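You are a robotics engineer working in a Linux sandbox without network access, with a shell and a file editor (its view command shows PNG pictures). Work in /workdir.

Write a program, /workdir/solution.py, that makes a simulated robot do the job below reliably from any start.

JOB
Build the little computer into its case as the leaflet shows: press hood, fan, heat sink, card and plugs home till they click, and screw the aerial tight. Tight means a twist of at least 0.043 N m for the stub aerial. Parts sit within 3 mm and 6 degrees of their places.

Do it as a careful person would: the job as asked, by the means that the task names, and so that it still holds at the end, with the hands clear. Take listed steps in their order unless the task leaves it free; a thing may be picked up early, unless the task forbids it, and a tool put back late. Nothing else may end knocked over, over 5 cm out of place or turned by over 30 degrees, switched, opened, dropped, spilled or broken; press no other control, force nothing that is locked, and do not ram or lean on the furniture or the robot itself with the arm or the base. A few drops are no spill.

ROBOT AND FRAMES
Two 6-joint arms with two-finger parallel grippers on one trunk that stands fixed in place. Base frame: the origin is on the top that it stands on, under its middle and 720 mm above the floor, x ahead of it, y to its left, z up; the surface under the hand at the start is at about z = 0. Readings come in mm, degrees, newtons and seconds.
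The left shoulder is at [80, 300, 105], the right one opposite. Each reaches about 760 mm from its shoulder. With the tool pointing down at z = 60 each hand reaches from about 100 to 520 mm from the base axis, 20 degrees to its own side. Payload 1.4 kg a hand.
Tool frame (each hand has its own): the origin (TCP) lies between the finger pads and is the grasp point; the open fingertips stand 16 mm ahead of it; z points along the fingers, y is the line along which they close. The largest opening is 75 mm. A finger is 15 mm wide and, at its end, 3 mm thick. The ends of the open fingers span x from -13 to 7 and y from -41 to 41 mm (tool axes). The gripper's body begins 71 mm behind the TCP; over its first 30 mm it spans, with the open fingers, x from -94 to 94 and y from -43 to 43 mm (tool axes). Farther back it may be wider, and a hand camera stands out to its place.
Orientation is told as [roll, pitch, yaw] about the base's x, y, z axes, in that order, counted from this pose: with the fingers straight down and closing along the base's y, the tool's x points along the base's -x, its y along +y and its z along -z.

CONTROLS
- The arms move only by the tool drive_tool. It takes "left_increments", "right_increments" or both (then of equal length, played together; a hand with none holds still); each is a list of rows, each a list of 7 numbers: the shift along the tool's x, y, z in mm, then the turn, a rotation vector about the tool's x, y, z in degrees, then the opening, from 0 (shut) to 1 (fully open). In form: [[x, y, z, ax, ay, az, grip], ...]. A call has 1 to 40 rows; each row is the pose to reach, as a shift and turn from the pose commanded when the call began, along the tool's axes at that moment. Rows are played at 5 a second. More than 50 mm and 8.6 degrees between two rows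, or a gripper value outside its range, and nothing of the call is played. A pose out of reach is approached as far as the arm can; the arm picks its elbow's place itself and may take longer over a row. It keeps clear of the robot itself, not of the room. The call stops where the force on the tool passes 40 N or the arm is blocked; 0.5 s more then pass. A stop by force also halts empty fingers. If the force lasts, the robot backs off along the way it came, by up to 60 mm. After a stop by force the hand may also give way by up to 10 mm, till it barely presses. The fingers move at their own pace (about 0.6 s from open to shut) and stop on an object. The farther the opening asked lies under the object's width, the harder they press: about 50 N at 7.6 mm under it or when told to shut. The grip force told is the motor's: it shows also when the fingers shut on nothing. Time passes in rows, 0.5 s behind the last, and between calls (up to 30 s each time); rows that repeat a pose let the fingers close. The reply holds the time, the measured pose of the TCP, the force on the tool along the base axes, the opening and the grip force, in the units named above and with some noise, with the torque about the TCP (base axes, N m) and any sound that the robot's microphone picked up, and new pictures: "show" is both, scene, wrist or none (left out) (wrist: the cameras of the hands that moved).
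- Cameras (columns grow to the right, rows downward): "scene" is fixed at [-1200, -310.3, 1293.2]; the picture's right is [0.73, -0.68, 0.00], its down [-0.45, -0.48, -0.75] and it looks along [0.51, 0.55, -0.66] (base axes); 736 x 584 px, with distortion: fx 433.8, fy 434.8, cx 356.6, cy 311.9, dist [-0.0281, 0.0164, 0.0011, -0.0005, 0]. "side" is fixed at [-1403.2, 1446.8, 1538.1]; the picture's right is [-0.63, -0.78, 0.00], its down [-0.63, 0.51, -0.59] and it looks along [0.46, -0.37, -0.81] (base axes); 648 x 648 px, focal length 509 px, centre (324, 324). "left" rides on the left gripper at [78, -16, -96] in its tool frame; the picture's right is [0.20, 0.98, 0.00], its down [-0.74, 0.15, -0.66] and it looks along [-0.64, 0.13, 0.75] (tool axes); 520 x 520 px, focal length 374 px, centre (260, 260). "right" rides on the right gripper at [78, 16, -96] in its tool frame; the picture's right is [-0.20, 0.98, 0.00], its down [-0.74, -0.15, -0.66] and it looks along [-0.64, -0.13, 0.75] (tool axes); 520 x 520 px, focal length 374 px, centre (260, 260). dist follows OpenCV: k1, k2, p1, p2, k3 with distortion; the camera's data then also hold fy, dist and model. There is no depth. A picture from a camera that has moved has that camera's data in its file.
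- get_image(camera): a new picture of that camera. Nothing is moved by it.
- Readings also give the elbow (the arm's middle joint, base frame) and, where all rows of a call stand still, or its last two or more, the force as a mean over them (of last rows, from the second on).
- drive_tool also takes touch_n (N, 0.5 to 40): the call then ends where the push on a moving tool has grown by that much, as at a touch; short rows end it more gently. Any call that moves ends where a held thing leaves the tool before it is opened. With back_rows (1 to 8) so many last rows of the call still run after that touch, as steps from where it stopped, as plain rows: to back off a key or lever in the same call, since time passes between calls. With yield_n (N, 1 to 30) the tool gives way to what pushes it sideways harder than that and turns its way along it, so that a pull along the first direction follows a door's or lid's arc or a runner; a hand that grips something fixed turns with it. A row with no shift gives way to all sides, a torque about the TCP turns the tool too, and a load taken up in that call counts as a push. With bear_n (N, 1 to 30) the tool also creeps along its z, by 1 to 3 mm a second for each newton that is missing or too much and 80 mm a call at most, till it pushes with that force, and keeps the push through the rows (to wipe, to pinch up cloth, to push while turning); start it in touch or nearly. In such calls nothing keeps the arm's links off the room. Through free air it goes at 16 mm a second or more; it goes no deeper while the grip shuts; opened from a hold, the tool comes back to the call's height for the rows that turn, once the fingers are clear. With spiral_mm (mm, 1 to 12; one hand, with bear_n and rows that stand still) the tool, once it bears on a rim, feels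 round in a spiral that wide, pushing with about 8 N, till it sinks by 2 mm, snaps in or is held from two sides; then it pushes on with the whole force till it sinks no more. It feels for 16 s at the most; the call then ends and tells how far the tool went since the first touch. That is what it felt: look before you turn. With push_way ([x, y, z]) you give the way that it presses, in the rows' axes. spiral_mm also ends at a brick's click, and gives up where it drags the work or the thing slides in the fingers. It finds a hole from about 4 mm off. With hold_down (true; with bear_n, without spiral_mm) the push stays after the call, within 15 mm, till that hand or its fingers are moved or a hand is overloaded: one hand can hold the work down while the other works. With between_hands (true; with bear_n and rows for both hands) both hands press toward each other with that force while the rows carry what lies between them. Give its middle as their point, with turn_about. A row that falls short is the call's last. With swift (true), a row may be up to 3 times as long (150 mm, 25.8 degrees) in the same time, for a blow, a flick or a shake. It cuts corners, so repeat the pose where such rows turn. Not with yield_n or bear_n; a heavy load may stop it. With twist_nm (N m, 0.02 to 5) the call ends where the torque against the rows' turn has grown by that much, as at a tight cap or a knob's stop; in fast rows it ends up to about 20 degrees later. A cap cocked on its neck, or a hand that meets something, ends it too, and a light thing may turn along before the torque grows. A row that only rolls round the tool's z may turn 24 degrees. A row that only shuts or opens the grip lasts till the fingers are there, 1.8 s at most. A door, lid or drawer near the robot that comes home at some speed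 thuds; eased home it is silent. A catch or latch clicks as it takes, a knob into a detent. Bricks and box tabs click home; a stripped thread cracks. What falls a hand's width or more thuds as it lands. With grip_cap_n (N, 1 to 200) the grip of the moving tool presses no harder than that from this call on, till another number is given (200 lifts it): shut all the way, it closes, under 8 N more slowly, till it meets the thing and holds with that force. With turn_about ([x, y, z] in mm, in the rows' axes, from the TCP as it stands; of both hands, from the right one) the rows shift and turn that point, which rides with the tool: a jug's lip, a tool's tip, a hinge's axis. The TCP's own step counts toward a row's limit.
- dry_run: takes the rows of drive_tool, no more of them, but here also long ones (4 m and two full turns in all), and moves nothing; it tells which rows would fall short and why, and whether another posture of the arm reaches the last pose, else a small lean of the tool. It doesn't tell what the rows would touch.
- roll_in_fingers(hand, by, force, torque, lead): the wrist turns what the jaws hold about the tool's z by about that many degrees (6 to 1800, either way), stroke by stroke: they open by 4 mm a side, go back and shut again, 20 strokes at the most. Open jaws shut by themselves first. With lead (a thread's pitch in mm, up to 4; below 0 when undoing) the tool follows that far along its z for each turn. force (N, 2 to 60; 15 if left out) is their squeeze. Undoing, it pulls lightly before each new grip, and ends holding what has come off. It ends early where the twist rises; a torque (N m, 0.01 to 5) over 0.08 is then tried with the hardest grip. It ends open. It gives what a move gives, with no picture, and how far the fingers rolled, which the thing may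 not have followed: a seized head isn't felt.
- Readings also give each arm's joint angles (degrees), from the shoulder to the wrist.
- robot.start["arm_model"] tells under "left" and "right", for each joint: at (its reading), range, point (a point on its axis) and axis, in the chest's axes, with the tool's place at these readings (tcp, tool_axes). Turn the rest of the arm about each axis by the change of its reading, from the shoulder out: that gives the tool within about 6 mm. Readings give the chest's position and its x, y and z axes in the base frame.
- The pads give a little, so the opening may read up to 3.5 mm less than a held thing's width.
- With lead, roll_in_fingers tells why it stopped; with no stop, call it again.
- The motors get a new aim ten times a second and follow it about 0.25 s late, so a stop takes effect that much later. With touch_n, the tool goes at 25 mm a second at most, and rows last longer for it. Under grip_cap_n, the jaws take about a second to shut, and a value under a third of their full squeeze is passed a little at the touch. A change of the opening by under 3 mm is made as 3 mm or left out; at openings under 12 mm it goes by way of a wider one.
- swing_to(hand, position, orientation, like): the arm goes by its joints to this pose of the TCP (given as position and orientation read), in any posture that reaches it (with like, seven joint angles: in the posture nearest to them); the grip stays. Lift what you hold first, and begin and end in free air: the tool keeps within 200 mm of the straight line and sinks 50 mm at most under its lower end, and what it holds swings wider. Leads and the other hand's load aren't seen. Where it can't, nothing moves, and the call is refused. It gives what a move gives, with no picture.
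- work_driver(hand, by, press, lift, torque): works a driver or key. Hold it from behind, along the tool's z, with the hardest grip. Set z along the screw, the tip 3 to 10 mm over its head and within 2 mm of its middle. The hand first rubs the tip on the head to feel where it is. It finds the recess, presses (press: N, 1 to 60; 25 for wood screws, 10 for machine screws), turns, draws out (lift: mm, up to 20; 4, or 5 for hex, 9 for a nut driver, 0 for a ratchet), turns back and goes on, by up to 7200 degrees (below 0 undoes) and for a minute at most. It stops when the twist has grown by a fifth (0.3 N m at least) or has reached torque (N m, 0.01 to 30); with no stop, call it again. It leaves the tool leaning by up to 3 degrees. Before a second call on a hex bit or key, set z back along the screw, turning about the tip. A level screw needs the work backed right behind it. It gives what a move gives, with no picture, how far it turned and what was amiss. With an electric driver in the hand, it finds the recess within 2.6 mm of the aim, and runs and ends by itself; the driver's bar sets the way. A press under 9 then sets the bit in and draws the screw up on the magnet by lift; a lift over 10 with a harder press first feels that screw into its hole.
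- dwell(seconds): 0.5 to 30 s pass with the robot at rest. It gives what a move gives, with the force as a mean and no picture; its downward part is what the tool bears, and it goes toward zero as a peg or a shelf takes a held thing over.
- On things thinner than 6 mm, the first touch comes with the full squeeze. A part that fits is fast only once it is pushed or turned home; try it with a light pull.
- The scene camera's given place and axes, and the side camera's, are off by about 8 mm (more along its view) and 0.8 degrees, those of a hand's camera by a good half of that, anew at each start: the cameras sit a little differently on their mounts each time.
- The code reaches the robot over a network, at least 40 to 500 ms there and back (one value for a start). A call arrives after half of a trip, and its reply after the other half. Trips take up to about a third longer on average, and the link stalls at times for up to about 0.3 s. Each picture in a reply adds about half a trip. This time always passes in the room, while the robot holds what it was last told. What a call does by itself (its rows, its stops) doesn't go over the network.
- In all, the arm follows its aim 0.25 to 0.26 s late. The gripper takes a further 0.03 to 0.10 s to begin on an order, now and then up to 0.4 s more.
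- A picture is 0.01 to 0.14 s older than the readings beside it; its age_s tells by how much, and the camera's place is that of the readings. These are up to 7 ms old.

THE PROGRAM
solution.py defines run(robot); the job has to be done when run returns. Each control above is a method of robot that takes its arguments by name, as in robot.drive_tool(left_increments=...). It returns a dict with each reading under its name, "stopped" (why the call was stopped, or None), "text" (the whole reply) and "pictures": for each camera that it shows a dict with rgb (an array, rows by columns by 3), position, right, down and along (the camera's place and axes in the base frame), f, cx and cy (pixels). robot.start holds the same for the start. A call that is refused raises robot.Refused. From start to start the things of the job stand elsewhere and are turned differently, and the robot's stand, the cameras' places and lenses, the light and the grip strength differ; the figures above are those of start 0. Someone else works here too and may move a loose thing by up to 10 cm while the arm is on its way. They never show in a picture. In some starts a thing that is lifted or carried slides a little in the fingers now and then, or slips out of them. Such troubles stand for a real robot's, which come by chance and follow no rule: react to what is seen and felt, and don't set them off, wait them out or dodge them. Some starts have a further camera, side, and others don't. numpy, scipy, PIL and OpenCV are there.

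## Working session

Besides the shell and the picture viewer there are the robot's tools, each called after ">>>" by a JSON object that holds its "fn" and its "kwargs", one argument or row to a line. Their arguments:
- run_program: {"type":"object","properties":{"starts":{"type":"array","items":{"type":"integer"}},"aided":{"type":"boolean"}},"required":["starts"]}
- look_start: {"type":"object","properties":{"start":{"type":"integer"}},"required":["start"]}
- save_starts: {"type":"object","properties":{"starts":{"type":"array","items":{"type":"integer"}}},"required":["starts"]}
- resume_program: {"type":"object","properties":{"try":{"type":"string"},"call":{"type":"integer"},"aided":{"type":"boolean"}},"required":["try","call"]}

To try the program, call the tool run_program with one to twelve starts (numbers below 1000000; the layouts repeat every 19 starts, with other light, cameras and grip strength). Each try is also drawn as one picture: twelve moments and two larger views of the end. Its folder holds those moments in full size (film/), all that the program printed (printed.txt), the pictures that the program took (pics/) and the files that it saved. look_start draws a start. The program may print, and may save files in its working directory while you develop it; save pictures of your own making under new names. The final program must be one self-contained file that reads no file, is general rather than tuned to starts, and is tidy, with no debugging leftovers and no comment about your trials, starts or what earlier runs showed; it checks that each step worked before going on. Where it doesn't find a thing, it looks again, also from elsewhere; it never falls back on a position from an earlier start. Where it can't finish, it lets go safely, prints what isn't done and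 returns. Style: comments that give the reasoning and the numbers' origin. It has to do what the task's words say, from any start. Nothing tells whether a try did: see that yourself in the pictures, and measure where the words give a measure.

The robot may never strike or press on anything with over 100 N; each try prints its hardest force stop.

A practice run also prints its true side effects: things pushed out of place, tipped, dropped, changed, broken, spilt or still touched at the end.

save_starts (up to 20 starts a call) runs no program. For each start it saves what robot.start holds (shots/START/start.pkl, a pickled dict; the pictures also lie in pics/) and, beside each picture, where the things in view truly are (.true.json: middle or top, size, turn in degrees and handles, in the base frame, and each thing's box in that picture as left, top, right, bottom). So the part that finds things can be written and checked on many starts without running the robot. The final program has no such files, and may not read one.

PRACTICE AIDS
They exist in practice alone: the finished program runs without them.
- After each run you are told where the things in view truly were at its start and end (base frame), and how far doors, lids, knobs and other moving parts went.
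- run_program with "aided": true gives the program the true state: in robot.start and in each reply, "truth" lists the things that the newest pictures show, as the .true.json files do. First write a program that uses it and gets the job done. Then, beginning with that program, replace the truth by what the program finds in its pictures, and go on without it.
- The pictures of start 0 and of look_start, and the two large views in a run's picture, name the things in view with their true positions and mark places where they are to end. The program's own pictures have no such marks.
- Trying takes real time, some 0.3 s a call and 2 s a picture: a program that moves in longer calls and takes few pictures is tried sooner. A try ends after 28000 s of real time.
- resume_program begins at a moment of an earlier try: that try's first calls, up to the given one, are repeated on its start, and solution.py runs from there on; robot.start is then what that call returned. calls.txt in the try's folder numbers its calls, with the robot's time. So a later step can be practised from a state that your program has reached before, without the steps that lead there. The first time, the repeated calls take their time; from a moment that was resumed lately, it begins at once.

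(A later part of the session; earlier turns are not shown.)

>>> {"fn": "run_program", "kwargs": {
  "starts": [235,236,237,238,239,240,241,242,243,244,245,246],
  "aided": true
}}

```text
start 235: the program ran to its end; ended at 754 s after 744 calls; force stops 0; side effects: none; picture: runs/031_start235/film.png
truly, at the start (base frame, mm): case base middle [276.0, 92.0, 12.0], turned -173.0 degrees; computer board middle [81.0, 111.0, 9.0], turned -52.0 degrees; heat sink middle [408.0, 99.0, 9.0], turned 108.0 degrees; servo card middle [169.0, -56.0, 13.0], turned -117.0 degrees; case hood middle [337.0, 233.0, 22.0], turned 11.0 degrees; cooling fan middle [403.0, -216.0, 8.0], turned -134.0 degrees; stub aerial middle [357.0, -109.0, 58.0], turned -109.0 degrees; trackball receiver middle [320.0, -94.0, 37.0], turned -109.0 degrees; memory stick middle [338.0, -41.0, 41.0], turned -109.0 degrees; trackball ball middle [245.0, -212.0, 25.0], turned 8.0 degrees; small dish middle [245.0, -212.0, 11.0], turned -94.0 degrees; small dish middle [232.0, 395.0, 11.0], turned -90.0 degrees; wrist rest middle [307.0, 480.0, 12.0], turned 0.0 degrees; plug holder middle [348.0, -74.0, 11.0], turned -109.0 degrees; key cap middle [347.0, 570.0, 8.0], turned -90.0 degrees; leaflet middle [578.0, 38.0, 118.0], turned -87.0 degrees
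truly, at the end (base frame, mm): case base middle [276.0, 92.0, 12.0], turned -173.0 degrees; computer board middle [276.0, 92.0, 25.0], turned -173.0 degrees; heat sink middle [292.0, 102.0, 27.0], turned -172.0 degrees; servo card middle [292.0, 75.0, 31.0], turned 8.0 degrees; case hood middle [276.0, 92.0, 32.0], turned -173.0 degrees; cooling fan middle [293.0, 102.0, 56.0], turned -173.0 degrees; stub aerial middle [252.0, 71.0, 71.0], turned -113.0 degrees; trackball receiver middle [254.0, 89.0, 45.0], turned 7.0 degrees; memory stick middle [251.0, 106.0, 49.0], turned -174.0 degrees; trackball ball middle [245.0, -212.0, 25.0], turned 8.0 degrees; wrist rest middle [307.0, 480.0, 12.0], turned 0.0 degrees; small dish middle [245.0, -212.0, 11.0], turned -94.0 degrees; key switch middle [287.0, 585.0, 11.0], turned -90.0 degrees; key cap middle [347.0, 570.0, 8.0], turned -90.0 degrees; switch board middle [222.0, 595.0, 7.0], turned -90.0 degrees; plug holder middle [348.0, -74.0, 11.0], turned -108.0 degrees
plans r-4.5 l-5.7 l0.0 l0.0T l0.0 r-5.3T l-5.4 l-6.3 l-5.0 r-4.0 r-17.2 l-8.1 | retry | wide stic | Trouble with the fan: no free way for the left arm. Trouble with the fan: the fan is not where it was. Done: all parts are in, and the aerial is tight.

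start 236: the program ran to its end; ended at 750 s after 756 calls; force stops 0; side effects: none; picture: runs/031_start236/film.png
truly, at the start (base frame, mm): case base middle [187.0, 14.0, 12.0], turned 170.0 degrees; computer board middle [244.0, 172.0, 9.0], turned -34.0 degrees; heat sink middle [367.0, 91.0, 9.0], turned 94.0 degrees; servo card middle [147.0, 115.0, 13.0], turned -137.0 degrees; case hood middle [299.0, 313.0, 22.0], turned 98.0 degrees; stub aerial middle [243.0, -160.0, 58.0], turned -62.0 degrees; memory stick middle [181.0, -127.0, 41.0], turned -62.0 degrees; leaflet middle [523.0, 136.0, 118.0], turned -92.0 degrees; small dish middle [178.0, -291.0, 11.0], turned -113.0 degrees; wrist rest middle [257.0, 480.0, 12.0], turned 0.0 degrees; small dish middle [182.0, 395.0, 11.0], turned -90.0 degrees; plug holder middle [212.0, -143.0, 11.0], turned -62.0 degrees; key cap middle [297.0, 570.0, 8.0], turned -90.0 degrees; key switch middle [237.0, 585.0, 11.0], turned -90.0 degrees; resin ball middle [377.0, 635.0, 33.0], turned -90.0 degrees; ball rest middle [377.0, 635.0, 6.0], turned -90.0 degrees
truly, at the end (base frame, mm): case base middle [187.0, 14.0, 12.0], turned 170.0 degrees; computer board middle [187.0, 14.0, 25.0], turned 170.0 degrees; heat sink middle [206.0, 19.0, 27.0], turned 170.0 degrees; case hood middle [187.0, 14.0, 32.0], turned 170.0 degrees; cooling fan middle [206.0, 18.0, 56.0], turned 80.0 degrees; stub aerial middle [159.0, 1.0, 71.0], turned -41.0 degrees; trackball receiver middle [166.0, 18.0, 45.0], turned -12.0 degrees; memory stick middle [168.0, 34.0, 49.0], turned -12.0 degrees; trackball ball middle [178.0, -291.0, 25.0], turned -11.0 degrees; small dish middle [182.0, 395.0,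 11.0], turned -90.0 degrees; small dish middle [178.0, -291.0, 11.0], turned -113.0 degrees; wrist rest middle [257.0, 480.0, 12.0], turned 0.0 degrees; plug holder middle [212.0, -142.0, 11.0], turned -62.0 degrees; key cap middle [297.0, 570.0, 8.0], turned -90.0 degrees; key switch middle [237.0, 585.0, 11.0], turned -90.0 degrees; switch board middle [172.0, 595.0, 7.0], turned -90.0 degrees
plans l-0.0 l0.0 l-5.7 l0.0 l0.0 r-14.9 r-2.5 r-10.4 l-8.1 | retry stic stic stic | wide boar stic | Trouble with the board: the board is not where it was. Done: all parts are in, and the aerial is tight.

start 237: the program ran to its end; ended at 770 s after 730 calls; force stops 0; side effects: none; picture: runs/031_start237/film.png
truly, at the start (base frame, mm): case base middle [180.0, 9.0, 12.0], turned -42.0 degrees; computer board middle [172.0, 179.0, 9.0], turned 79.0 degrees; heat sink middle [52.0, 65.0, 9.0], turned 24.0 degrees; servo card middle [252.0, -247.0, 13.0], turned -63.0 degrees; case hood middle [296.0, 217.0, 22.0], turned -4.0 degrees; cooling fan middle [20.0, -105.0, 8.0], turned 93.0 degrees; stub aerial middle [247.0, -190.0, 58.0], turned -82.0 degrees; trackball receiver middle [207.0, -193.0, 37.0], turned -82.0 degrees; memory stick middle [199.0, -138.0, 41.0], turned -82.0 degrees; leaflet middle [481.0, -100.0, 118.0], turned -90.0 degrees; wrist rest middle [257.0, 430.0, 12.0], turned 0.0 degrees; trackball ball middle [194.0, -348.0, 25.0], turned 26.0 degrees; small dish middle [194.0, -348.0, 11.0], turned -76.0 degrees; small dish middle [182.0, 345.0, 11.0], turned -90.0 degrees; plug holder middle [223.0, -163.0, 11.0], turned -82.0 degrees; key cap middle [297.0, 520.0, 8.0], turned -90.0 degrees
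truly, at the end (base frame, mm): case base middle [180.0, 9.0, 12.0], turned -42.0 degrees; computer board middle [180.0, 10.0, 25.0], turned -42.0 degrees; heat sink middle [161.0, 16.0, 27.0], turned -132.0 degrees; servo card middle [182.0, 33.0, 31.0], turned 138.0 degrees; case hood middle [180.0, 9.0, 32.0], turned -42.0 degrees; cooling fan middle [161.0, 15.0, 56.0], turned -131.0 degrees; stub aerial middle [211.0, 6.0, 71.0], turned -42.0 degrees; trackball receiver middle [196.0, -5.0, 45.0], turned -43.0 degrees; memory stick middle [185.0, -18.0, 49.0], turned -43.0 degrees; trackball ball middle [194.0, -348.0, 25.0], turned 26.0 degrees; small dish middle [194.0, -348.0, 11.0], turned -76.0 degrees; wrist rest middle [257.0, 430.0, 12.0], turned 0.0 degrees; small dish middle [182.0, 345.0, 11.0], turned -90.0 degrees; key cap middle [297.0, 520.0, 8.0], turned -90.0 degrees; plug holder middle [222.0, -164.0, 11.0], turned -82.0 degrees; key switch middle [237.0, 535.0, 11.0], turned -90.0 degrees
plans l-0.9 r-13.7 r-0.3 l0.0 r-16.1 r0.0 r-18.9 l-5.1 | retry | wide stic stic | Trouble with the aerial: a move was refused: row 3 steps farther than a row can; nothing moved. Done: all parts are in, and the aerial is tight.

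start 238: the program ran to its end; ended at 715 s after 674 calls; force stops 0; side effects: none; picture: runs/031_start238/film.png
truly, at the start (base frame, mm): case base middle [251.0, 11.0, 12.0], turned 171.0 degrees; computer board middle [115.0, 165.0, 9.0], turned -136.0 degrees; heat sink middle [280.0, 165.0, 9.0], turned 5.0 degrees; servo card middle [165.0, -252.0, 13.0], turned 34.0 degrees; case hood middle [419.0, 186.0, 22.0], turned 85.0 degrees; cooling fan middle [192.0, -137.0, 8.0], turned 138.0 degrees; stub aerial middle [321.0, -173.0, 58.0], turned -85.0 degrees; trackball receiver middle [281.0, -175.0, 37.0], turned -85.0 degrees; memory stick middle [276.0, -119.0, 41.0], turned -85.0 degrees; trackball ball middle [283.0, -307.0, 25.0], turned -19.0 degrees; wrist rest middle [307.0, 380.0, 12.0], turned 0.0 degrees; small dish middle [283.0, -307.0, 11.0], turned -121.0 degrees; small dish middle [232.0, 295.0, 11.0], turned -90.0 degrees; key cap middle [347.0, 470.0, 8.0], turned -90.0 degrees; plug holder middle [298.0, -145.0, 11.0], turned -85.0 degrees; leaflet middle [552.0, -109.0, 118.0], turned -94.0 degrees
truly, at the end (base frame, mm): case base middle [251.0, 11.0, 12.0], turned 171.0 degrees; computer board middle [250.0, 11.0, 25.0], turned 171.0 degrees; heat sink middle [269.0, 16.0, 27.0], turned -9.0 degrees; case hood middle [251.0, 11.0, 32.0], turned 171.0 degrees; cooling fan middle [270.0, 16.0, 56.0], turned 171.0 degrees; stub aerial middle [222.0, -3.0, 71.0], turned 171.0 degrees; trackball receiver middle [229.0, 14.0, 45.0], turned -10.0 degrees; memory stick middle [231.0, 31.0, 49.0], turned -8.0 degrees; trackball ball middle [283.0, -307.0, 25.0], turned -19.0 degrees; wrist rest middle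 [307.0, 380.0, 12.0], turned 0.0 degrees; small dish middle [283.0, -307.0, 11.0], turned -121.0 degrees; small dish middle [232.0, 295.0, 11.0], turned -90.0 degrees; key switch middle [287.0, 485.0, 11.0], turned -90.0 degrees; key cap middle [347.0, 470.0, 8.0], turned -90.0 degrees; switch board middle [222.0, 495.0, 7.0], turned -90.0 degrees; key switch middle [287.0, 540.0, 11.0], turned -90.0 degrees
plans l-0.4 l-5.7 r-5.6T r-5.6T l0.0 l0.0 l-5.0 r0.0 r-12.0 r-8.1 | retry | wide rece | Trouble with the card: the right arm would fall short. Done: all parts are in, and the aerial is tight.

start 239: the program ran to its end; ended at 797 s after 571 calls; force stops 0; side effects: none; picture: runs/031_start239/film.png
truly, at the start (base frame, mm): case base middle [335.0, -60.0, 12.0], turned -104.0 degrees; computer board middle [201.0, 185.0, 9.0], turned 132.0 degrees; heat sink middle [343.0, -186.0, 9.0], turned -29.0 degrees; servo card middle [188.0, 16.0, 13.0], turned -5.0 degrees; case hood middle [433.0, 284.0, 22.0], turned 34.0 degrees; cooling fan middle [218.0, -334.0, 8.0], turned -129.0 degrees; stub aerial middle [187.0, -178.0, 58.0], turned -111.0 degrees; trackball receiver middle [151.0, -161.0, 37.0], turned -111.0 degrees; memory stick middle [171.0, -109.0, 41.0], turned -111.0 degrees; trackball ball middle [384.0, -302.0, 25.0], turned 27.0 degrees; small dish middle [384.0, -302.0, 11.0], turned -75.0 degrees; wrist rest middle [307.0, 380.0, 12.0], turned 0.0 degrees; small dish middle [232.0, 295.0, 11.0], turned -90.0 degrees; key cap middle [347.0, 470.0, 8.0], turned -90.0 degrees; resin ball middle [427.0, 535.0, 33.0], turned -90.0 degrees; ball rest middle [427.0, 535.0, 6.0], turned -90.0 degrees
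truly, at the end (base frame, mm): case base middle [334.0, -64.0, 12.0], turned -106.0 degrees; computer board middle [334.0, -63.0, 25.0], turned -106.0 degrees; heat sink middle [332.0, -44.0, 27.0], turned 74.0 degrees; servo card middle [357.0, -55.0, 30.0], turned 74.0 degrees; case hood middle [334.0, -64.0, 32.0], turned -106.0 degrees; cooling fan middle [332.0, -44.0, 56.0], turned -107.0 degrees; stub aerial middle [344.0, -93.0, 71.0], turned -169.0 degrees; trackball receiver middle [328.0, -85.0, 45.0], turned 75.0 degrees; memory stick middle [312.0, -80.0, 49.0], turned -108.0 degrees; wrist rest middle [307.0, 380.0, 12.0], turned 0.0 degrees; small dish middle [232.0, 295.0, 11.0], turned -90.0 degrees; trackball ball middle [384.0, -302.0, 25.0], turned 27.0 degrees; small dish middle [384.0, -302.0, 11.0], turned -75.0 degrees; key cap middle [347.0, 470.0, 8.0], turned -90.0 degrees; switch board middle [222.0, 495.0, 7.0], turned -90.0 degrees; key cap middle [347.0, 535.0, 8.0], turned -90.0 degrees
plans l-5.8 r-5.7 r0.0 l-4.0 r-5.0 r-0.1 r-14.8 l-8.1 | retry aeri aeri aeri | wide base rece rece | Done: all parts are in, and the aerial is tight.

start 240: the program ran to its end; ended at 1208 s after 1761 calls; force stops 0; side effects: none; picture: runs/031_start240/film.png
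truly, at the start (base frame, mm): case base middle [183.0, 33.0, 12.0], turned 178.0 degrees; computer board middle [34.0, 153.0, 9.0], turned 120.0 degrees; heat sink middle [334.0, 50.0, 9.0], turned -85.0 degrees; servo card middle [149.0, -291.0, 13.0], turned 51.0 degrees; case hood middle [326.0, 154.0, 22.0], turned -93.0 degrees; cooling fan middle [128.0, -94.0, 8.0], turned 126.0 degrees; stub aerial middle [291.0, -216.0, 58.0], turned -95.0 degrees; trackball receiver middle [251.0, -210.0, 37.0], turned -95.0 degrees; memory stick middle [256.0, -155.0, 41.0], turned -95.0 degrees; plug holder middle [273.0, -184.0, 11.0], turned -95.0 degrees; trackball ball middle [219.0, -317.0, 25.0], turned -13.0 degrees; small dish middle [219.0, -317.0, 11.0], turned -115.0 degrees; wrist rest middle [257.0, 430.0, 12.0], turned 0.0 degrees; leaflet middle [512.0, -95.0, 118.0], turned -86.0 degrees; small dish middle [182.0, 345.0, 11.0], turned -90.0 degrees; key cap middle [297.0, 520.0, 8.0], turned -90.0 degrees
truly, at the end (base frame, mm): case base middle [183.0, 32.0, 12.0], turned 177.0 degrees; computer board middle [183.0, 33.0, 25.0], turned 177.0 degrees; servo card middle [196.0, 13.0, 31.0], turned -2.0 degrees; case hood middle [183.0, 32.0, 32.0], turned 177.0 degrees; cooling fan middle [202.0, 40.0, 56.0], turned 177.0 degrees; stub aerial middle [156.0, 16.0, 71.0], turned 177.0 degrees; trackball receiver middle [161.0, 34.0, 45.0], turned -3.0 degrees; memory stick middle [162.0, 51.0, 49.0], turned -3.0 degrees; trackball ball middle [219.0, -317.0, 25.0], turned -13.0 degrees; small dish middle [219.0, -317.0, 11.0], turned -115.0 degrees; wrist rest middle [257.0, 430.0, 12.0], turned 0.0 degrees; small dish middle [182.0, 345.0, 11.0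], turned -90.0 degrees; plug holder middle [273.0, -184.0, 11.0], turned -95.0 degrees; key cap middle [297.0, 520.0, 8.0], turned -90.0 degrees; key switch middle [237.0, 535.0, 11.0], turned -90.0 degrees; switch board middle [172.0, 545.0, 7.0], turned -90.0 degrees
plans l-11.3 r-10.0T r-15.2T r-24.5T l0.0 l-5.7 r-12.7T l0.0 l0.0 r-5.0 r-1.6 r-11.1 r-8.7 | retry | wide | Trouble with the board: the left arm would fall short. Trouble with the board: the right arm would fall short. Trouble with the board: the right arm would fall short. Done: all parts are in, and the aerial is tight.

start 241: the program ran to its end; ended at 651 s after 635 calls; force stops 0; side effects: none; picture: runs/031_start241/film.png
truly, at the start (base frame, mm): case base middle [260.0, 138.0, 12.0], turned -93.0 degrees; computer board middle [104.0, 124.0, 9.0], turned 127.0 degrees; servo card middle [146.0, 258.0, 13.0], turned -12.0 degrees; case hood middle [408.0, 375.0, 22.0], turned 112.0 degrees; cooling fan middle [294.0, -1.0, 8.0], turned -7.0 degrees; stub aerial middle [235.0, -94.0, 58.0], turned -88.0 degrees; trackball receiver middle [195.0, -94.0, 37.0], turned -88.0 degrees; memory stick middle [193.0, -38.0, 41.0], turned -88.0 degrees; trackball ball middle [317.0, -227.0, 25.0], turned 45.0 degrees; small dish middle [317.0, -227.0, 11.0], turned -57.0 degrees; leaflet middle [473.0, 64.0, 118.0], turned -89.0 degrees; small dish middle [182.0, 445.0, 11.0], turned -90.0 degrees; wrist rest middle [257.0, 530.0, 12.0], turned 0.0 degrees; plug holder middle [214.0, -65.0, 11.0], turned -88.0 degrees; key cap middle [297.0, 620.0, 8.0], turned -90.0 degrees; resin ball middle [377.0, 685.0, 33.0], turned -90.0 degrees
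truly, at the end (base frame, mm): case base middle [260.0, 138.0, 12.0], turned -93.0 degrees; computer board middle [260.0, 138.0, 25.0], turned -93.0 degrees; heat sink middle [252.0, 156.0, 27.0], turned 177.0 degrees; case hood middle [260.0, 138.0, 32.0], turned -93.0 degrees; cooling fan middle [253.0, 156.0, 56.0], turned -3.0 degrees; stub aerial middle [276.0, 111.0, 71.0], turned 147.0 degrees; trackball receiver middle [259.0, 116.0, 45.0], turned 87.0 degrees; memory stick middle [241.0, 116.0, 49.0], turned -92.0 degrees; trackball ball middle [317.0, -227.0, 25.0], turned 45.0 degrees; small dish middle [182.0, 445.0, 11.0], turned -90.0 degrees; small dish middle [317.0, -227.0, 11.0], turned -57.0 degrees; wrist rest middle [257.0, 530.0, 12.0], turned 0.0 degrees; key cap middle [297.0, 620.0, 8.0], turned -90.0 degrees; plug holder middle [214.0, -64.0, 11.0], turned -87.0 degrees; switch board middle [172.0, 645.0, 7.0], turned -90.0 degrees; key cap middle [297.0, 685.0, 8.0], turned -90.0 degrees
plans l-1.2 r-7.7T l-5.7 l-5.6T l0.0 l-4.0 l-5.0 l-1.2 r-11.6 l-7.9 | retry | wide base base | Done: all parts are in, and the aerial is tight.

start 242: the program ran to its end; ended at 767 s after 631 calls; force stops 0; side effects: none; picture: runs/031_start242/film.png
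truly, at the start (base frame, mm): case base middle [268.0, 28.0, 12.0], turned 98.0 degrees; computer board middle [126.0, 24.0, 9.0], turned 46.0 degrees; case hood middle [433.0, 323.0, 22.0], turned 70.0 degrees; stub aerial middle [237.0, -215.0, 58.0], turned -100.0 degrees; trackball receiver middle [198.0, -206.0, 37.0], turned -100.0 degrees; memory stick middle [207.0, -151.0, 41.0], turned -100.0 degrees; trackball ball middle [265.0, -320.0, 25.0], turned 50.0 degrees; small dish middle [265.0, -320.0, 11.0], turned -52.0 degrees; wrist rest middle [257.0, 430.0, 12.0], turned 0.0 degrees; plug holder middle [222.0, -182.0, 11.0], turned -100.0 degrees; small dish middle [182.0, 345.0, 11.0], turned -90.0 degrees; key cap middle [297.0, 520.0, 8.0], turned -90.0 degrees; leaflet middle [466.0, 17.0, 118.0], turned -89.0 degrees; resin ball middle [377.0, 585.0, 33.0], turned -90.0 degrees; key switch middle [237.0, 535.0, 11.0], turned -90.0 degrees; ball rest middle [377.0, 585.0, 6.0], turned -90.0 degrees
truly, at the end (base frame, mm): case base middle [268.0, 28.0, 12.0], turned 98.0 degrees; computer board middle [268.0, 28.0, 25.0], turned 98.0 degrees; servo card middle [251.0, 11.0, 31.0], turned 97.0 degrees; case hood middle [268.0, 28.0, 32.0], turned 98.0 degrees; cooling fan middle [279.0, 11.0, 56.0], turned 98.0 degrees; stub aerial middle [246.0, 51.0, 71.0], turned 38.0 degrees; trackball receiver middle [265.0, 49.0, 45.0], turned -82.0 degrees; memory stick middle [282.0, 52.0, 49.0], turned 98.0 degrees; trackball ball middle [265.0, -320.0, 25.0], turned 50.0 degrees; small dish middle [265.0, -320.0, 11.0], turned -52.0 degrees; wrist rest middle [257.0, 430.0, 12.0], turned 0.0 degrees; small dish middle [182.0, 345.0, 11.0], turned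 -90.0 degrees; plug holder middle [223.0, -182.0, 11.0], turned -100.0 degrees; key cap middle [297.0, 520.0, 8.0], turned -90.0 degrees; key switch middle [237.0, 535.0, 11.0], turned -90.0 degrees; switch board middle [172.0, 545.0, 7.0], turned -90.0 degrees
plans r-0.4 r-0.7 l-5.7 l0.0 l-2.0T l0.0 l-5.0 r-3.5 r-11.5 l-8.1 | retry | wide hold stic | Trouble with the board: the board is not where it was. Done: all parts are in, and the aerial is tight.

start 243: the program ran to its end; ended at 754 s after 737 calls; force stops 0; side effects: none; picture: runs/031_start243/film.png
truly, at the start (base frame, mm): case base middle [338.0, -267.0, 12.0], turned -100.0 degrees; computer board middle [94.0, -101.0, 9.0], turned -136.0 degrees; heat sink middle [345.0, -384.0, 9.0], turned 60.0 degrees; servo card middle [341.0, -448.0, 13.0], turned 144.0 degrees; case hood middle [349.0, -32.0, 22.0], turned -69.0 degrees; cooling fan middle [210.0, -206.0, 8.0], turned -173.0 degrees; stub aerial middle [279.0, -473.0, 58.0], turned -91.0 degrees; trackball receiver middle [239.0, -470.0, 37.0], turned -91.0 degrees; memory stick middle [241.0, -414.0, 41.0], turned -91.0 degrees; resin ball middle [427.0, 335.0, 33.0], turned -90.0 degrees; trackball ball middle [149.0, -539.0, 25.0], turned 2.0 degrees; small dish middle [149.0, -539.0, 11.0], turned -100.0 degrees; ball rest middle [427.0, 335.0, 6.0], turned -90.0 degrees; key cap middle [347.0, 270.0, 8.0], turned -90.0 degrees; key cap middle [347.0, 335.0, 8.0], turned -90.0 degrees; key switch middle [287.0, 285.0, 11.0], turned -90.0 degrees
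truly, at the end (base frame, mm): case base middle [338.0, -267.0, 12.0], turned -100.0 degrees; computer board middle [338.0, -267.0, 25.0], turned -99.0 degrees; heat sink middle [333.0, -248.0, 27.0], turned 81.0 degrees; servo card middle [359.0, -256.0, 31.0], turned -100.0 degrees; case hood middle [338.0, -267.0, 32.0], turned -100.0 degrees; cooling fan middle [333.0, -248.0, 56.0], turned 170.0 degrees; stub aerial middle [352.0, -296.0, 71.0], turned -99.0 degrees; trackball receiver middle [335.0, -289.0, 45.0], turned -99.0 degrees; memory stick middle [318.0, -286.0, 49.0], turned -99.0 degrees; key switch middle [287.0, 340.0, 11.0], turned -90.0 degrees; switch board middle [222.0, 295.0, 7.0], turned -90.0 degrees; key switch middle [287.0, 285.0, 11.0], turned -90.0 degrees; plug holder middle [260.0, -443.0, 11.0], turned -91.0 degrees; key cap middle [347.0, 335.0, 8.0], turned -90.0 degrees; key cap middle [347.0, 270.0, 8.0], turned -90.0 degrees; trackball base middle [311.0, 480.0, 36.0], turned -90.0 degrees
plans r0.0 r-5.7 r0.0 r0.0 r0.0 r-5.0 r0.0 r-18.4 r-8.7 | retry hood hood hood hood hood hood hood hood hood hood hood hood | wide | Trouble with the hood: the hood does not go in. Done: all parts are in, and the aerial is tight.

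start 244: the program ran to its end; ended at 624 s after 629 calls; force stops 0; side effects: none; picture: runs/031_start244/film.png
truly, at the start (base frame, mm): case base middle [309.0, 2.0, 12.0], turned -72.0 degrees; computer board middle [190.0, 149.0, 9.0], turned 154.0 degrees; heat sink middle [429.0, 179.0, 9.0], turned -139.0 degrees; servo card middle [304.0, -116.0, 13.0], turned 37.0 degrees; case hood middle [396.0, 311.0, 22.0], turned -173.0 degrees; cooling fan middle [388.0, -255.0, 8.0], turned 163.0 degrees; stub aerial middle [267.0, -200.0, 58.0], turned -90.0 degrees; trackball receiver middle [227.0, -197.0, 37.0], turned -90.0 degrees; memory stick middle [227.0, -141.0, 41.0], turned -90.0 degrees; wrist rest middle [307.0, 430.0, 12.0], turned 0.0 degrees; small dish middle [232.0, 345.0, 11.0], turned -90.0 degrees; plug holder middle [247.0, -170.0, 11.0], turned -90.0 degrees; small dish middle [177.0, -280.0, 11.0], turned -93.0 degrees; key cap middle [347.0, 520.0, 8.0], turned -90.0 degrees; leaflet middle [575.0, -88.0, 118.0], turned -86.0 degrees; key switch middle [287.0, 535.0, 11.0], turned -90.0 degrees
truly, at the end (base frame, mm): case base middle [310.0, 3.0, 12.0], turned -72.0 degrees; computer board middle [310.0, 3.0, 25.0], turned -71.0 degrees; servo card middle [323.0, 22.0, 31.0], turned 109.0 degrees; case hood middle [310.0, 3.0, 32.0], turned -72.0 degrees; cooling fan middle [296.0, 17.0, 56.0], turned -72.0 degrees; stub aerial middle [335.0, -16.0, 71.0], turned -161.0 degrees; trackball receiver middle [317.0, -18.0, 45.0], turned -73.0 degrees; memory stick middle [301.0, -23.0, 49.0], turned -71.0 degrees; small dish middle [232.0, 345.0, 11.0], turned -90.0 degrees; trackball ball middle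 [177.0, -280.0, 25.0], turned 9.0 degrees; wrist rest middle [307.0, 430.0, 12.0], turned 0.0 degrees; small dish middle [177.0, -280.0, 11.0], turned -93.0 degrees; plug holder middle [247.0, -170.0, 11.0], turned -90.0 degrees; key switch middle [287.0, 535.0, 11.0], turned -90.0 degrees; key cap middle [347.0, 520.0, 8.0], turned -90.0 degrees; switch board middle [222.0, 545.0, 7.0], turned -90.0 degrees
plans l0.0 l-5.7 r-2.4 l-1.7T r-2.0 r-6.1 r-4.0 r-18.2 l-6.6 | retry fan aeri | wide | Done: all parts are in, and the aerial is tight.

start 245: the program ran to its end; ended at 691 s after 572 calls; force stops 0; side effects: none; picture: runs/031_start245/film.png
truly, at the start (base frame, mm): case base middle [319.0, 64.0, 12.0], turned -94.0 degrees; computer board middle [303.0, 258.0, 9.0], turned -99.0 degrees; heat sink middle [375.0, 227.0, 9.0], turned -37.0 degrees; servo card middle [162.0, 171.0, 13.0], turned -101.0 degrees; case hood middle [460.0, 301.0, 22.0], turned -168.0 degrees; cooling fan middle [217.0, 49.0, 8.0], turned -46.0 degrees; stub aerial middle [277.0, -163.0, 58.0], turned -76.0 degrees; trackball receiver middle [238.0, -171.0, 37.0], turned -76.0 degrees; memory stick middle [224.0, -116.0, 41.0], turned -76.0 degrees; trackball ball middle [208.0, -263.0, 25.0], turned 3.0 degrees; small dish middle [232.0, 395.0, 11.0], turned -90.0 degrees; small dish middle [208.0, -263.0, 11.0], turned -99.0 degrees; wrist rest middle [307.0, 480.0, 12.0], turned 0.0 degrees; plug holder middle [251.0, -139.0, 11.0], turned -76.0 degrees; leaflet middle [559.0, -42.0, 118.0], turned -79.0 degrees; key cap middle [347.0, 570.0, 8.0], turned -90.0 degrees
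truly, at the end (base frame, mm): case base middle [319.0, 64.0, 12.0], turned -94.0 degrees; computer board middle [319.0, 64.0, 25.0], turned -94.0 degrees; heat sink middle [313.0, 83.0, 27.0], turned -4.0 degrees; servo card middle [339.0, 77.0, 31.0], turned -94.0 degrees; case hood middle [319.0, 64.0, 32.0], turned -94.0 degrees; cooling fan middle [312.0, 82.0, 56.0], turned -94.0 degrees; stub aerial middle [335.0, 37.0, 71.0], turned -124.0 degrees; trackball receiver middle [318.0, 42.0, 45.0], turned 85.0 degrees; memory stick middle [300.0, 43.0, 49.0], turned 86.0 degrees; small dish middle [232.0, 395.0, 11.0], turned -90.0 degrees; trackball ball middle [208.0, -263.0, 25.0], turned 3.0 degrees; small dish middle [208.0, -263.0, 11.0], turned -99.0 degrees; wrist rest middle [307.0, 480.0, 12.0], turned 0.0 degrees; plug holder middle [253.0, -138.0, 11.0], turned -76.0 degrees; key cap middle [347.0, 570.0, 8.0], turned -90.0 degrees; switch board middle [222.0, 595.0, 7.0], turned -90.0 degrees
plans l0.0 l-5.7 l0.0 l0.0T l0.0 l-5.0 r-4.0 r-11.3 r-5.9 | retry | wide | Done: all parts are in, and the aerial is tight.

start 246: the program ran to its end; ended at 712 s after 575 calls; force stops 0; side effects: none; picture: runs/031_start246/film.png
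truly, at the start (base frame, mm): case base middle [258.0, -10.0, 12.0], turned -174.0 degrees; computer board middle [101.0, 115.0, 9.0], turned 54.0 degrees; heat sink middle [137.0, -121.0, 9.0], turned -17.0 degrees; servo card middle [271.0, -294.0, 13.0], turned -169.0 degrees; case hood middle [335.0, 210.0, 22.0], turned -40.0 degrees; cooling fan middle [210.0, -189.0, 8.0], turned 139.0 degrees; stub aerial middle [335.0, -192.0, 58.0], turned -83.0 degrees; trackball receiver middle [295.0, -195.0, 37.0], turned -83.0 degrees; memory stick middle [288.0, -139.0, 41.0], turned -83.0 degrees; wrist rest middle [257.0, 330.0, 12.0], turned 0.0 degrees; key cap middle [297.0, 420.0, 8.0], turned -90.0 degrees; plug holder middle [311.0, -164.0, 11.0], turned -83.0 degrees; leaflet middle [534.0, -153.0, 118.0], turned -97.0 degrees; resin ball middle [377.0, 485.0, 33.0], turned -90.0 degrees; ball rest middle [377.0, 485.0, 6.0], turned -90.0 degrees; trackball ball middle [217.0, -385.0, 25.0], turned 31.0 degrees
truly, at the end (base frame, mm): case base middle [258.0, -9.0, 12.0], turned -173.0 degrees; computer board middle [258.0, -10.0, 25.0], turned -174.0 degrees; heat sink middle [275.0, 0.0, 27.0], turned 6.0 degrees; servo card middle [274.0, -27.0, 31.0], turned -174.0 degrees; case hood middle [258.0, -9.0, 32.0], turned -174.0 degrees; cooling fan middle [275.0, 1.0, 56.0], turned -174.0 degrees; wrist rest middle [257.0, 330.0, 12.0], turned 0.0 degrees; trackball ball middle [217.0, -385.0, 25.0], turned 31.0 degrees; small dish middle [217.0, -385.0, 11.0], turned -71.0 degrees; key cap middle [297.0, 420.0, 8.0], turned -90.0 degrees; key switch middle [237.0, 435.0, 11.0], turned -90.0 degrees; small dish middle [182.0, 245.0, 11.0], turned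 -90.0 degrees; switch board middle [172.0, 445.0, 7.0], turned -90.0 degrees; key cap middle [297.0, 485.0, 8.0], turned -90.0 degrees; key switch middle [237.0, 490.0, 11.0], turned -90.0 degrees; resin ball middle [377.0, 485.0, 33.0], turned -90.0 degrees
plans l0.0 l-5.7 r0.0 l-2.3 r-5.0 r-0.2 r-9.6 r-5.6 | retry card card card | wide heat card stic | Done: all parts are in, and the aerial is tight.
```

```bash
cd /workdir/runs; grep -v '^   see\|^   sight' 031_start243/verbose.txt | awk '/PLAN hood/{f=1} f' | head -110 | cut -c1-190
```

```text
PLAN hood right 58.7 0 base 0.0
  hover [  1.49  -3.69 -38.94  -0.33  -0.46  -0.8 ] [ 0.77  0.1  -1.24  0.87 -0.51  0.22]
  hover [-3.19  1.69 -3.15 -0.46 -0.39  0.24] [-0.31 -0.23 -0.38  0.37  0.44 -0.11]
  hover [-1.25 -0.19  1.7   0.05 -0.08  0.25] [-0.16 -0.03  0.43 -0.28  0.03  0.07]
  down [-1.26  0.15  1.83 -0.2  -0.11  0.3 ] [ 0.05 -0.22  0.71 -0.59 -0.03  0.15] [0.5, -0.4, 2.2]
  lifted 58.5 [-1.21 -0.09  1.81 -0.2  -0.15  0.26] [-0.04  0.58  0.76 -0.36 -0.09  0.03]
STATE 210 hood_picked t 215.1 cpu 28.1
  offset hood [-2.13 -1.32 52.1  -0.42  0.08 -0.36] [True, None] True [ 0.21 -0.23  0.4  -0.42  0.37  0.05] [2.3, 0.6, 1.9] 219.2
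  miss [ -0.85 -10.54   1.96  -9.93  -1.12  -0.41]
  offset hood [ 0.58 -1.91 20.22 -0.59  0.21 -0.25] [True, None] True [ 0.05  0.45  0.52 -0.33 -0.06  0.1 ] [1.3, -0.3, 2.0] 221.6
  miss [ 0.99 -5.28  0.41 -3.25 -0.1  -0.27]
  offset hood [ 0.9   1.42 13.15  1.01  0.34 -0.27] [True, None] True [-0.2  -0.09 -0.03  0.09 -0.1  -0.01] [0.5, -0.7, 1.2] 223.9
  miss [ 1.07 -0.05  0.15 -0.1   0.22 -0.27]
  offset hood [-0.42 -0.13 11.45  0.53  0.36  0.02] [True, None] True [-0.11  0.2   0.04  0.21 -0.2  -0.15] [0.0, -0.6, 2.1] 226.2
  miss [-0.3  -1.14  0.1  -0.22  0.27  0.02]
  offset hood [-0.08  0.12 14.42  0.81  0.37  0.1 ] [True, None] True [-0.17 -0.19 -0.24  0.56 -0.25 -0.28] [0.0, -1.5, 3.7] 228.5
  miss [ 0.15 -1.7   0.19 -0.58  0.21  0.1 ]
  offset hood [-0.23  0.08 12.49  0.89  0.37  0.28] [True, None] True [-0.14 -0.16  0.18  0.02 -0.26 -0.43] [0.1, -0.6, 1.6] 230.9
  miss [-0.07 -1.21  0.13 -0.08  0.26  0.27]
  offset hood [-0.24 -0.07 10.71  0.68  0.1   0.02] [True, None] True [ 0.03  0.11  0.27 -0.09 -0.    0.05] [-0.6, -1.9, 2.4] 233.2
  miss [-0.14 -0.86  0.08  0.1   0.03  0.01]
  offset hood [ 0.66 -0.18  6.4   0.03 -0.25 -0.06] [True, None] True [ 0.03  0.11  0.27 -0.09 -0.    0.05] [-4.9, -2.1, 5.0] 235.2
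  DIPPED hood [0. 0.] [ 0.7 -0.2  6.4  0.  -0.3 -0.1]
RETRY hood
  offset hood [ 0.22  1.84 22.37  0.52 -0.21 -0.01] [True, None] True [ 0.01 -0.01  0.31 -0.76 -0.01 -0.08] [0.0, -0.8, -3.4] 237.2
  miss [ 0.72 -2.    0.47 -2.56 -0.59 -0.01]
  offset hood [-0.33  1.37 13.77  0.89  0.11  0.12] [True, None] True [ 0.05  0.09 -0.39  0.35  0.05 -0.03] [-1.5, -1.0, 3.0] 239.5
  miss [-0.12 -0.27  0.17 -0.35 -0.04  0.12]
  offset hood [ 1.35 -0.32  5.61 -0.48 -0.39  0.04] [True, None] True [ 0.05  0.09 -0.39  0.35  0.05 -0.03] [-3.4, -0.6, 5.6] 241.7
  DIPPED hood [0. 0.] [ 1.4 -0.3  5.6 -0.5 -0.4  0. ]
RETRY hood
  offset hood [ 1.17  0.15 22.88 -0.47 -0.31  0.04] [True, None] True [-0.15  0.08  0.1  -0.15 -0.1  -0.06] [0.1, -0.1, -3.3] 243.7
  miss [ 2.67 -3.85  0.49 -3.69 -0.69  0.04]
  offset hood [ 0.15  1.05 12.59  0.99 -0.04 -0.17] [True, None] True [-0.03 -0.04  0.04 -0.05  0.13  0.05] [-1.2, -2.1, 3.3] 246.1
  miss [ 1.31 -0.27  0.13  0.   -0.16 -0.17]
  offset hood [-1.28  2.07 13.62  1.36  0.37 -0.13] [True, None] True [-0.11 -0.31  0.14 -0.19 -0.17 -0.03] [-1.1, -1.0, 4.8] 248.4
  miss [-0.07  0.46  0.16  0.16  0.22 -0.14]
  offset hood [-1.32  2.15 13.14  0.92  0.16 -0.18] [True, None] True [-0.11 -0.31  0.14 -0.19 -0.17 -0.03] [-3.8, -1.1, 11.9] 250.6
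  DIPPED hood [1. 0.] [-1.3  2.1 13.1  0.9  0.2 -0.2]
RETRY hood
  offset hood [-1.47  1.45 19.66  0.68  0.39 -0.2 ] [True, None] True [-0.27  0.2   0.73 -0.73 -0.23 -0.17] [-0.3, 0.2, -4.1] 252.4
  miss [-2.06 -1.73  0.37 -1.82  0.08 -0.21]
  offset hood [ 2.3  -1.03 21.67 -0.21 -0.58 -0.26] [True, None] True [ 0.17  0.12  0.32 -0.22  0.43  0.35] [-0.4, -0.5, 1.8] 254.7
  miss [ 1.78 -4.74  0.46 -3.17 -0.94 -0.25]
  offset hood [ 1.14  2.39 13.48  1.03  0.19 -0.13] [True, None] True [-0.08  0.12 -0.32  0.16 -0.03  0.  ] [-0.3, -1.4, 4.0] 257.0
  miss [ 0.33  0.84  0.16 -0.14  0.05 -0.14]
  offset hood [ 1.22  2.41 13.11  0.58  0.15 -0.15] [True, None] True [-0.08  0.12 -0.32  0.16 -0.03  0.  ] [-2.5, -3.1, 10.1] 259.2
  DIPPED hood [-1.  0.] [ 1.2  2.4 13.1  0.6  0.2 -0.1]
RETRY hood
  offset hood [ 0.92  2.59 23.34  0.6   0.29 -0.17] [True, None] True [-0.07 -0.01  0.11 -0.09 -0.2  -0.07] [-0.7, -1.4, -3.3] 261.0
  miss [ 1.4  -2.39  0.5  -2.68 -0.09 -0.18]
  offset hood [-1.68  0.83 13.35  0.85  0.31  0.11] [True, None] True [ 0.16 -0.14 -0.04  0.22 -0.16  0.14] [-0.3, -1.0, 6.8] 263.2
  miss [-1.48 -1.6   0.15 -0.3   0.17  0.1 ]
  offset hood [-0.28  0.2  23.87  0.25  0.23  0.  ] [True, None] True [-0.05 -0.36  0.45 -0.37 -0.22 -0.06] [0.2, -1.5, 1.6] 265.5
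  miss [ 0.25 -4.93  0.54 -3.16 -0.18 -0.01]
  offset hood [-0.01  1.23 13.31  0.84  0.14  0.17] [True, None] True [-0.06 -0.11 -0.12  0.36  0.   -0.25] [-0.1, -1.2, 4.0] 267.8
  miss [ 0.18 -1.19  0.14 -0.3   0.01  0.17]
  offset hood [-1.04  1.22 13.99  0.97  0.35  0.1 ] [True, None] True [ 0.04 -0.25 -0.03  0.27 -0.22 -0.02] [-4.0, -2.3, 3.8] 270.2
  miss [-0.83 -1.38  0.16 -0.31  0.19  0.09]
  offset hood [-1.41  4.41 14.53  1.21  0.36  0.09] [True, None] True [ 0.04  0.13 -0.59  0.23 -0.2  -0.05] [-1.1, -3.1, 6.6] 272.5
  miss [-1.18  1.68  0.18 -0.18  0.19  0.08]
  offset hood [ 0.37  3.14 22.54  0.33 -0.22 -0.1 ] [True, None] True [ 0.08  0.25  0.06 -0.58  0.22  0.18] [-0.1, -1.0, 2.0] 275.0
  miss [ 0.86 -1.63  0.45 -2.76 -0.6  -0.09]
  offset hood [ 0.12  2.46 14.27  0.73  0.15  0.11] [True, None] True [-0.11  0.22 -0.65  0.65 -0.07 -0.21] [-1.0, -2.7, 5.5] 277.3
  miss [ 0.34 -0.21  0.17 -0.61 -0.01  0.1 ]
  offset hood [ 0.2   2.5  13.85  0.25  0.03  0.1 ] [True, None] True [-0.11  0.22 -0.65  0.65 -0.07 -0.21] [-4.0, -3.4, 11.6] 279.6
  DIPPED hood [0.  0.9] [ 0.2  2.5 13.8  0.2  0.   0.1]
RETRY hood
  offset hood [-0.2   2.74 22.11  0.29  0.2   0.11] [True, None] True [-0.1   0.01  0.36 -0.36 -0.2  -0.1 ] [0.0, 0.0, -3.2] 281.4
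  miss [ 0.27 -0.14  0.45 -2.73 -0.15  0.1 ]
  offset hood [ 0.89 -0.58 23.88  0.02 -0.33 -0.12] [True, None] True [ 0.08  0.13 -0.15 -0.01  0.29  0.17] [-0.1, -1.2, 1.9] 283.8
  miss [ 1.44 -3.93  0.54 -3.41 -0.75 -0.11]
  offset hood [-0.98  0.28 14.18  0.82  0.47  0.34] [True, None] True [-0.18  0.1  -0.45  0.45 -0.32 -0.45] [0.6, -0.7, 4.9] 286.0
  miss [-0.77 -0.58  0.19 -0.51  0.32  0.33]
  offset hood [-1.06  0.67 13.61  0.59  0.3   0.03] [True, None] True [-0.18  0.1  -0.45  0.45 -0.32 -0.45] [-3.6, -2.5, 12.5] 288.4
  DIPPED hood [ 0.  -0.9] [-1.1  0.7 13.6  0.6  0.3  0. ]
RETRY hood
  offset hood [-1.47  0.4  21.42  0.63  0.44  0.  ] [True, None] True [-0.08 -0.01  0.54 -0.52 -0.2  -0.08] [-1.1, -0.7, -2.7] 290.2
  miss [ 0.89 -3.25  0.41 -2.25  0.09 -0.01]
  offset hood [-2.24  0.03 14.11  0.78  0.35  0.08] [True, None] True [-0.13 -0.12 -0.22  0.46 -0.22 -0.22] [-2.0, -2.6, 5.7] 292.5
  miss [-0.11 -1.71  0.17 -0.53  0.19  0.08]
  offset hood [-2.17  0.83 14.15  1.41  0.35  0.1 ] [True, None] True [-0.1  -0.64  0.32 -0.11 -0.15 -0.17] [-1.4, -2.7, 6.6] 294.9
  miss [-0.04 -0.92  0.17  0.1   0.19  0.09]
  offset hood [-2.09  0.92 13.73  0.67  0.31  0.12] [True, None] True [-0.1  -0.64  0.32 -0.11 -0.15 -0.17] [-4.7, -2.5, 13.6] 297.2
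  DIPPED hood [1.9 0. ] [-2.1  0.9 13.7  0.7  0.3  0.1]
RETRY hood
  offset hood [-2.82  1.87 20.87  0.99  0.43  0.13] [True, None] True [ 0.05 -0.04  0.7  -0.95 -0.14  0.05] [-0.1, -1.3, -3.1] 299.2
  miss [-4.26 -1.6   0.4  -1.75  0.08  0.11]
  offset hood [ 1.34  0.62 23.02  0.19 -0.3  -0.02] [True, None] True [ 0.3   0.04  0.11 -0.38  0.34  0.36] [-0.2, 0.0, 2.1] 301.6
  miss [-0.05 -3.4   0.49 -3.04 -0.69 -0.02]
  offset hood [ 1.59 -0.24 10.64  0.61  0.13 -0.24] [True, None] True [ 0.03  0.12  0.3  -0.07 -0.11  0.26] [-1.1, -1.7, 2.5] 303.9
  miss [-0.22 -1.    0.08  0.04  0.06 -0.24]
  offset hood [ 1.67  0.1  10.83  0.8   0.09  0.15] [True, None] True [ 0.02  0.05  0.32 -0.19 -0.03 -0.13] [-0.3, -2.0, 1.6] 306.2
  miss [-0.13 -0.73  0.08  0.19  0.03  0.15]
  offset hood [ 1.46 -0.05  7.39  0.21 -0.15 -0.1 ] [True, None] True [ 0.02  0.05  0.32 -0.19 -0.03 -0.13] [-2.5, -1.2, 6.1] 308.2
  DIPPED hood [-1.9  0. ] [ 1.5 -0.   7.4  0.2 -0.1 -0.1]
RETRY hood
  offset hood [ 1.27  0.81 21.46  0.47 -0.03 -0.15] [True, None] True [-0.11  0.01  0.55 -0.73 -0.06 -0.01] [0.0, -0.8, -2.8] 310.2
  miss [ 2.71 -3.86  0.39 -2.43 -0.37 -0.16]
  offset hood [ 0.83  0.35 12.59  0.82  0.03 -0.07] [True, None] True [-0.29 -0.29  0.26  0.14  0.06 -0.22] [-0.6, -0.6, 1.7] 312.5
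  miss [ 1.99 -1.98  0.11 -0.17 -0.08 -0.07]
  offset hood [-1.04  3.21 14.37  1.28  0.31 -0.11] [True, None] True [-0.11 -0.25 -0.12  0.08 -0.15 -0.03] [-2.1, -2.3, 6.1] 314.8
  miss [ 0.18  0.41  0.16 -0.08  0.14 -0.11]
  offset hood [-0.84  3.31 13.71  0.8   0.27 -0.07] [True, None] True [-0.11 -0.25 -0.12  0.08 -0.15 -0.03] [-4.3, -3.3, 12.2] 317.3
  DIPPED hood [1. 1.] [-0.8  3.3 13.7  0.8  0.3 -0.1]
RETRY hood
  offset hood [-1.74  6.66 23.11  1.22  0.43 -0.09] [True, None] True [ 0.02  0.28 -0.12 -0.55 -0.13  0.03] [0.3, -0.4, -2.4] 319.2
  miss [-2.23  3.7   0.48 -1.95  0.04 -0.1 ]
  offset hood [ 0.39  1.14 23.94  0.32 -0.19 -0.2 ] [True, None] True [ 0.25  0.19 -0.23 -0.34  0.26  0.43] [0.2, -1.1, 1.5] 321.5
  miss [-0.06 -2.09  0.54 -3.09 -0.61 -0.2 ]
```

```bash
cd /workdir/runs; grep -v '^   see\|^   sight' 031_start237/verbose.txt | grep -B14 -A6 'refused' | cut -c1-220; echo; grep -v '^   see\|^   sight' 031_start240/verbose.txt | awk '/PLAN heat/{exit} 1' | cut -c1-330 | head -90
```

```text
   [519 drive_tool t=502.9] stopped in row 24 (right hand): the held thing left the tool; the commanded pose is now the measured one ['stopped in row 24 (right hand): the held thing left the tool; the commanded pose is n
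  stroke 20 -0.06 0.0 [-0.7, 0.1, -0.8]
  back [ 0.6  1.2  1.1 -0.3  0.3 -0.9] [ 0.15 -0.03  0.32 -0.04  0.49 -0.8 ] [26.9 17.7 10. ]
   [527 drive_tool t=519.3] stopped in row 24 (right hand): the held thing left the tool; the commanded pose is now the measured one ['stopped in row 24 (right hand): the held thing left the tool; the commanded pose is n
  stroke 20 -0.01 0.0 [0.1, -0.3, 0.6]
   [529 drive_tool t=520.0] stopped in row 1 (right hand): the held thing left the tool; the commanded pose is now the measured one ['stopped in row 1 (right hand): the held thing left the tool; the commanded pose is now
  back [ 2.  -0.3  1.9 -0.3  0.5 -0.2] [-0.02  0.39 -0.01 -0.17  0.7  -0.28] [27.  17.7 10.1]
  stroke 20 0.16 9.9 [3.2, 4.0, 3.8]
  back [-0.5  1.2  0.2 -0.1 -0.4  0.3] [-0.02 -0.11  0.14 -0.04 -0.09  0.17] [27.  17.7  9.8]
   [543 drive_tool t=549.6] stopped in row 22 (right hand): the held thing left the tool; the commanded pose is now the measured one ['stopped in row 22 (right hand): the held thing left the tool; the commanded pose is n
  stroke 40 -0.02 0.0 [-0.6, 0.1, -0.9]
  back [-0.4  1.6  1.1 -0.5  0.3 -1.8] [ 0.34 -0.09  0.4   0.16  0.43 -1.53] [27.1 17.7 10.1]
   [551 drive_tool t=564.9] stopped in row 22 (right hand): the held thing left the tool; the commanded pose is now the measured one ['stopped in row 22 (right hand): the held thing left the tool; the commanded pose is n
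  stroke 40 -0.05 0.0 [-0.2, -1.6, -0.8]
Trouble with the aerial: a move was refused: row 3 steps farther than a row can; nothing moved.
  hover [  2.99  -1.24 -14.28   1.02  -0.02   0.7 ] [ 0.12  0.25 -0.1   1.01 -0.07 -0.02]
  hover [-1.78  0.64 -2.    0.32 -0.37  0.13] [ 0.18 -0.24 -0.14  0.05 -0.06  0.39]
  down [-0.76 -0.06 -1.09  0.25 -0.11  0.12] [-0.16 -0.06  0.1  -0.26  0.    0.02] [0.0, -0.1, 2.4]
  stroke 0 0.04 25.1 [2.2, 5.1, 1.6]
  back [ 1.5 -0.5  2.9 -0.5  0.1  0.1] [-0.05  0.47 -0.12 -0.18  0.17 -0.22] [26.9 17.7  9.7]
  stroke 20 0.15 9.9 [2.7, 3.5, 2.6]

STATE 49 surveyed t 73.5 cpu 12.0
SWAY 0.7
SWAY 0.35
PLAN board left 25.7 20 base -11.3
  hover [ -7.26   3.78 -66.89   0.25  -3.18   0.63] [-0.42  0.74 -0.28 -0.19  0.4  -0.62]
   DRY left hand would fall short: row 6, 7, 8, 9, 10, 11 (row 6: the arm would meet the robot's body; short by 10.0 mm and 0.0 degrees; no clear posture reaches the last pose from here)
Trouble with the board: the left arm would fall short.
SWAY 0.7
SWAY 0.35
PLAN board right 25.7 35 table -10.0
  hover [ 14.6    8.39 -71.82  -0.38   2.29   0.68] [ 0.77  0.23  0.56 -0.11 -0.01  0.48]
   DRY right hand would fall short: row 3, 7, 8 (row 3: the arm would meet the robot's body; short by 4.0 mm and 1.0 degrees; no clear posture reaches the last pose from here; it does with the tool turned by [6.0, -11.0, -9.0] degrees about the base axes)
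Trouble with the board: the right arm would fall short.
SWAY 0.35
SWAY 0.1
PLAN board right 16 0 table -15.2
  hover [ -2.88  -1.3  -63.35   3.65   1.66  -0.05] [ 0.65 -0.1  -0.04  0.33 -0.45  0.1 ]
   DRY right hand would fall short: row 7, 8, 9, 10 (row 7: the arm would meet the robot's body; short by 8.0 mm and 1.0 degrees; no clear posture reaches the last pose from here; it does with the tool turned by [14.0, -4.0, 0.0] degrees about the base axes)
Trouble with the board: the right arm would fall short.
SWAY 0.35
PLAN board right 16 10 table -24.5
  hover [ -3.39   4.1  -64.26   0.17  -0.61   0.59] [ 0.52 -0.32  0.3  -0.39  0.27  0.22]
  hover [ 2.79  3.04  0.04 -0.47 -0.14  0.22] [-0.32 -0.05 -0.19  0.59 -0.21 -0.18]
  hover [-0.25 -1.86 -2.12  0.23  0.12  0.04] [ 0.18  0.07 -0.57  0.23  0.07  0.17]
  down [ 0.27 -1.51 -2.26  0.56  0.11 -0.08] [-0.19 -0.33  0.21 -0.38 -0.   -0.11] [-1.0, -0.3, 2.7]
  lifted 15.1 [-0.45 -0.08 -1.79  0.24  0.37 -0.19] [-0.15  1.06 -0.43 -0.   -0.07 -0.06]
STATE 1191 boar_picked t 526.9 cpu 63.5
  set down 2 [-0.4  0.6  1.  -0.1  0.1 -0.2] 7.0
  relaxed [-2.0, -4.3, -0.4]
SWAY 0.7
PLAN board left 16 0 base 0.0
  hover [ -3.4   -1.09 -65.62   0.76  -0.21   0.48] [ 0.26  1.19 -1.07  0.37  0.03  0.17]
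  hover [ 0.82  1.21  1.24 -0.25  0.08 -0.08] [ 0.03 -0.08  0.35 -0.16  0.2   0.06]
  down [ 2.54  2.22 -3.56 -0.46  0.5  -0.16] [-0.01 -0.52 -0.3   1.39  0.03  0.09] [-0.2, 1.1, 6.3]
  down [ 2.54  2.23 -3.5  -0.47  0.53 -0.15] [-0.   -0.48 -0.33  1.41 -0.   -0.  ] [1.2, -0.1, 7.5]
  down [ 2.49  2.28 -3.49 -0.45  0.54 -0.21] [-0.08 -0.45 -0.36  1.44 -0.    0.02] [0.2, -1.5, 8.3]
  lifted 14.8 [ 0.03  2.78 -3.57  0.58  0.14 -0.31] [ 0.04 -0.87  0.8  -0.   -0.09 -0.06]
STATE 1231 boar_picked t 576.2 cpu 65.3
  offset board [-2.96 -1.72 65.97  0.87  0.23  0.59] [True] True [-0.09  0.1  -0.14  0.27 -0.22 -0.55] [0.4, -1.6, 2.1] 581.2
  miss [  0.16 -12.32   0.08 -10.54  -4.54   0.87]
  offset board [-1.08 -0.92 23.68  0.39 -0.08  0.36] [True] True [-0.21 -0.4   0.08  0.03 -0.01  0.1 ] [0.7, -0.1, 2.0] 584.5
  miss [ 0.3  -5.22 -0.05 -2.92 -1.43  0.44]
  offset board [-0.26  1.34 10.01  1.02  0.34  0.24] [True] True [-0.01  0.03  0.2  -0.3  -0.04  0.26] [1.2, 0.8, 1.7] 587.4
  miss [ 0.05  0.38 -0.03  0.34  0.07  0.25]
  offset board [-0.21 -0.67  1.05 -0.59  0.1   0.16] [True] True [-0.01  0.03  0.2  -0.3  -0.04  0.26] [0.3, 1.5, 4.1] 590.1
  DIPPED board [0. 0.] [-0.2 -0.7  1.  -0.6  0.1  0.2]
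  relaxed [-0.1, 1.6, 0.8]
  offset board [-0.19 -0.74  1.2  -0.59  0.03  0.16] [True] True [-0.01  0.03  0.2  -0.3  -0.04  0.26] [-0.1, 1.6, 0.8] 591.9
  settled board True [-0.2 -0.8  1.1  0.1 -0.2  0.2]
STATE 1247 boar_done t 595.6 cpu 66.4
SWAY 0.7
```

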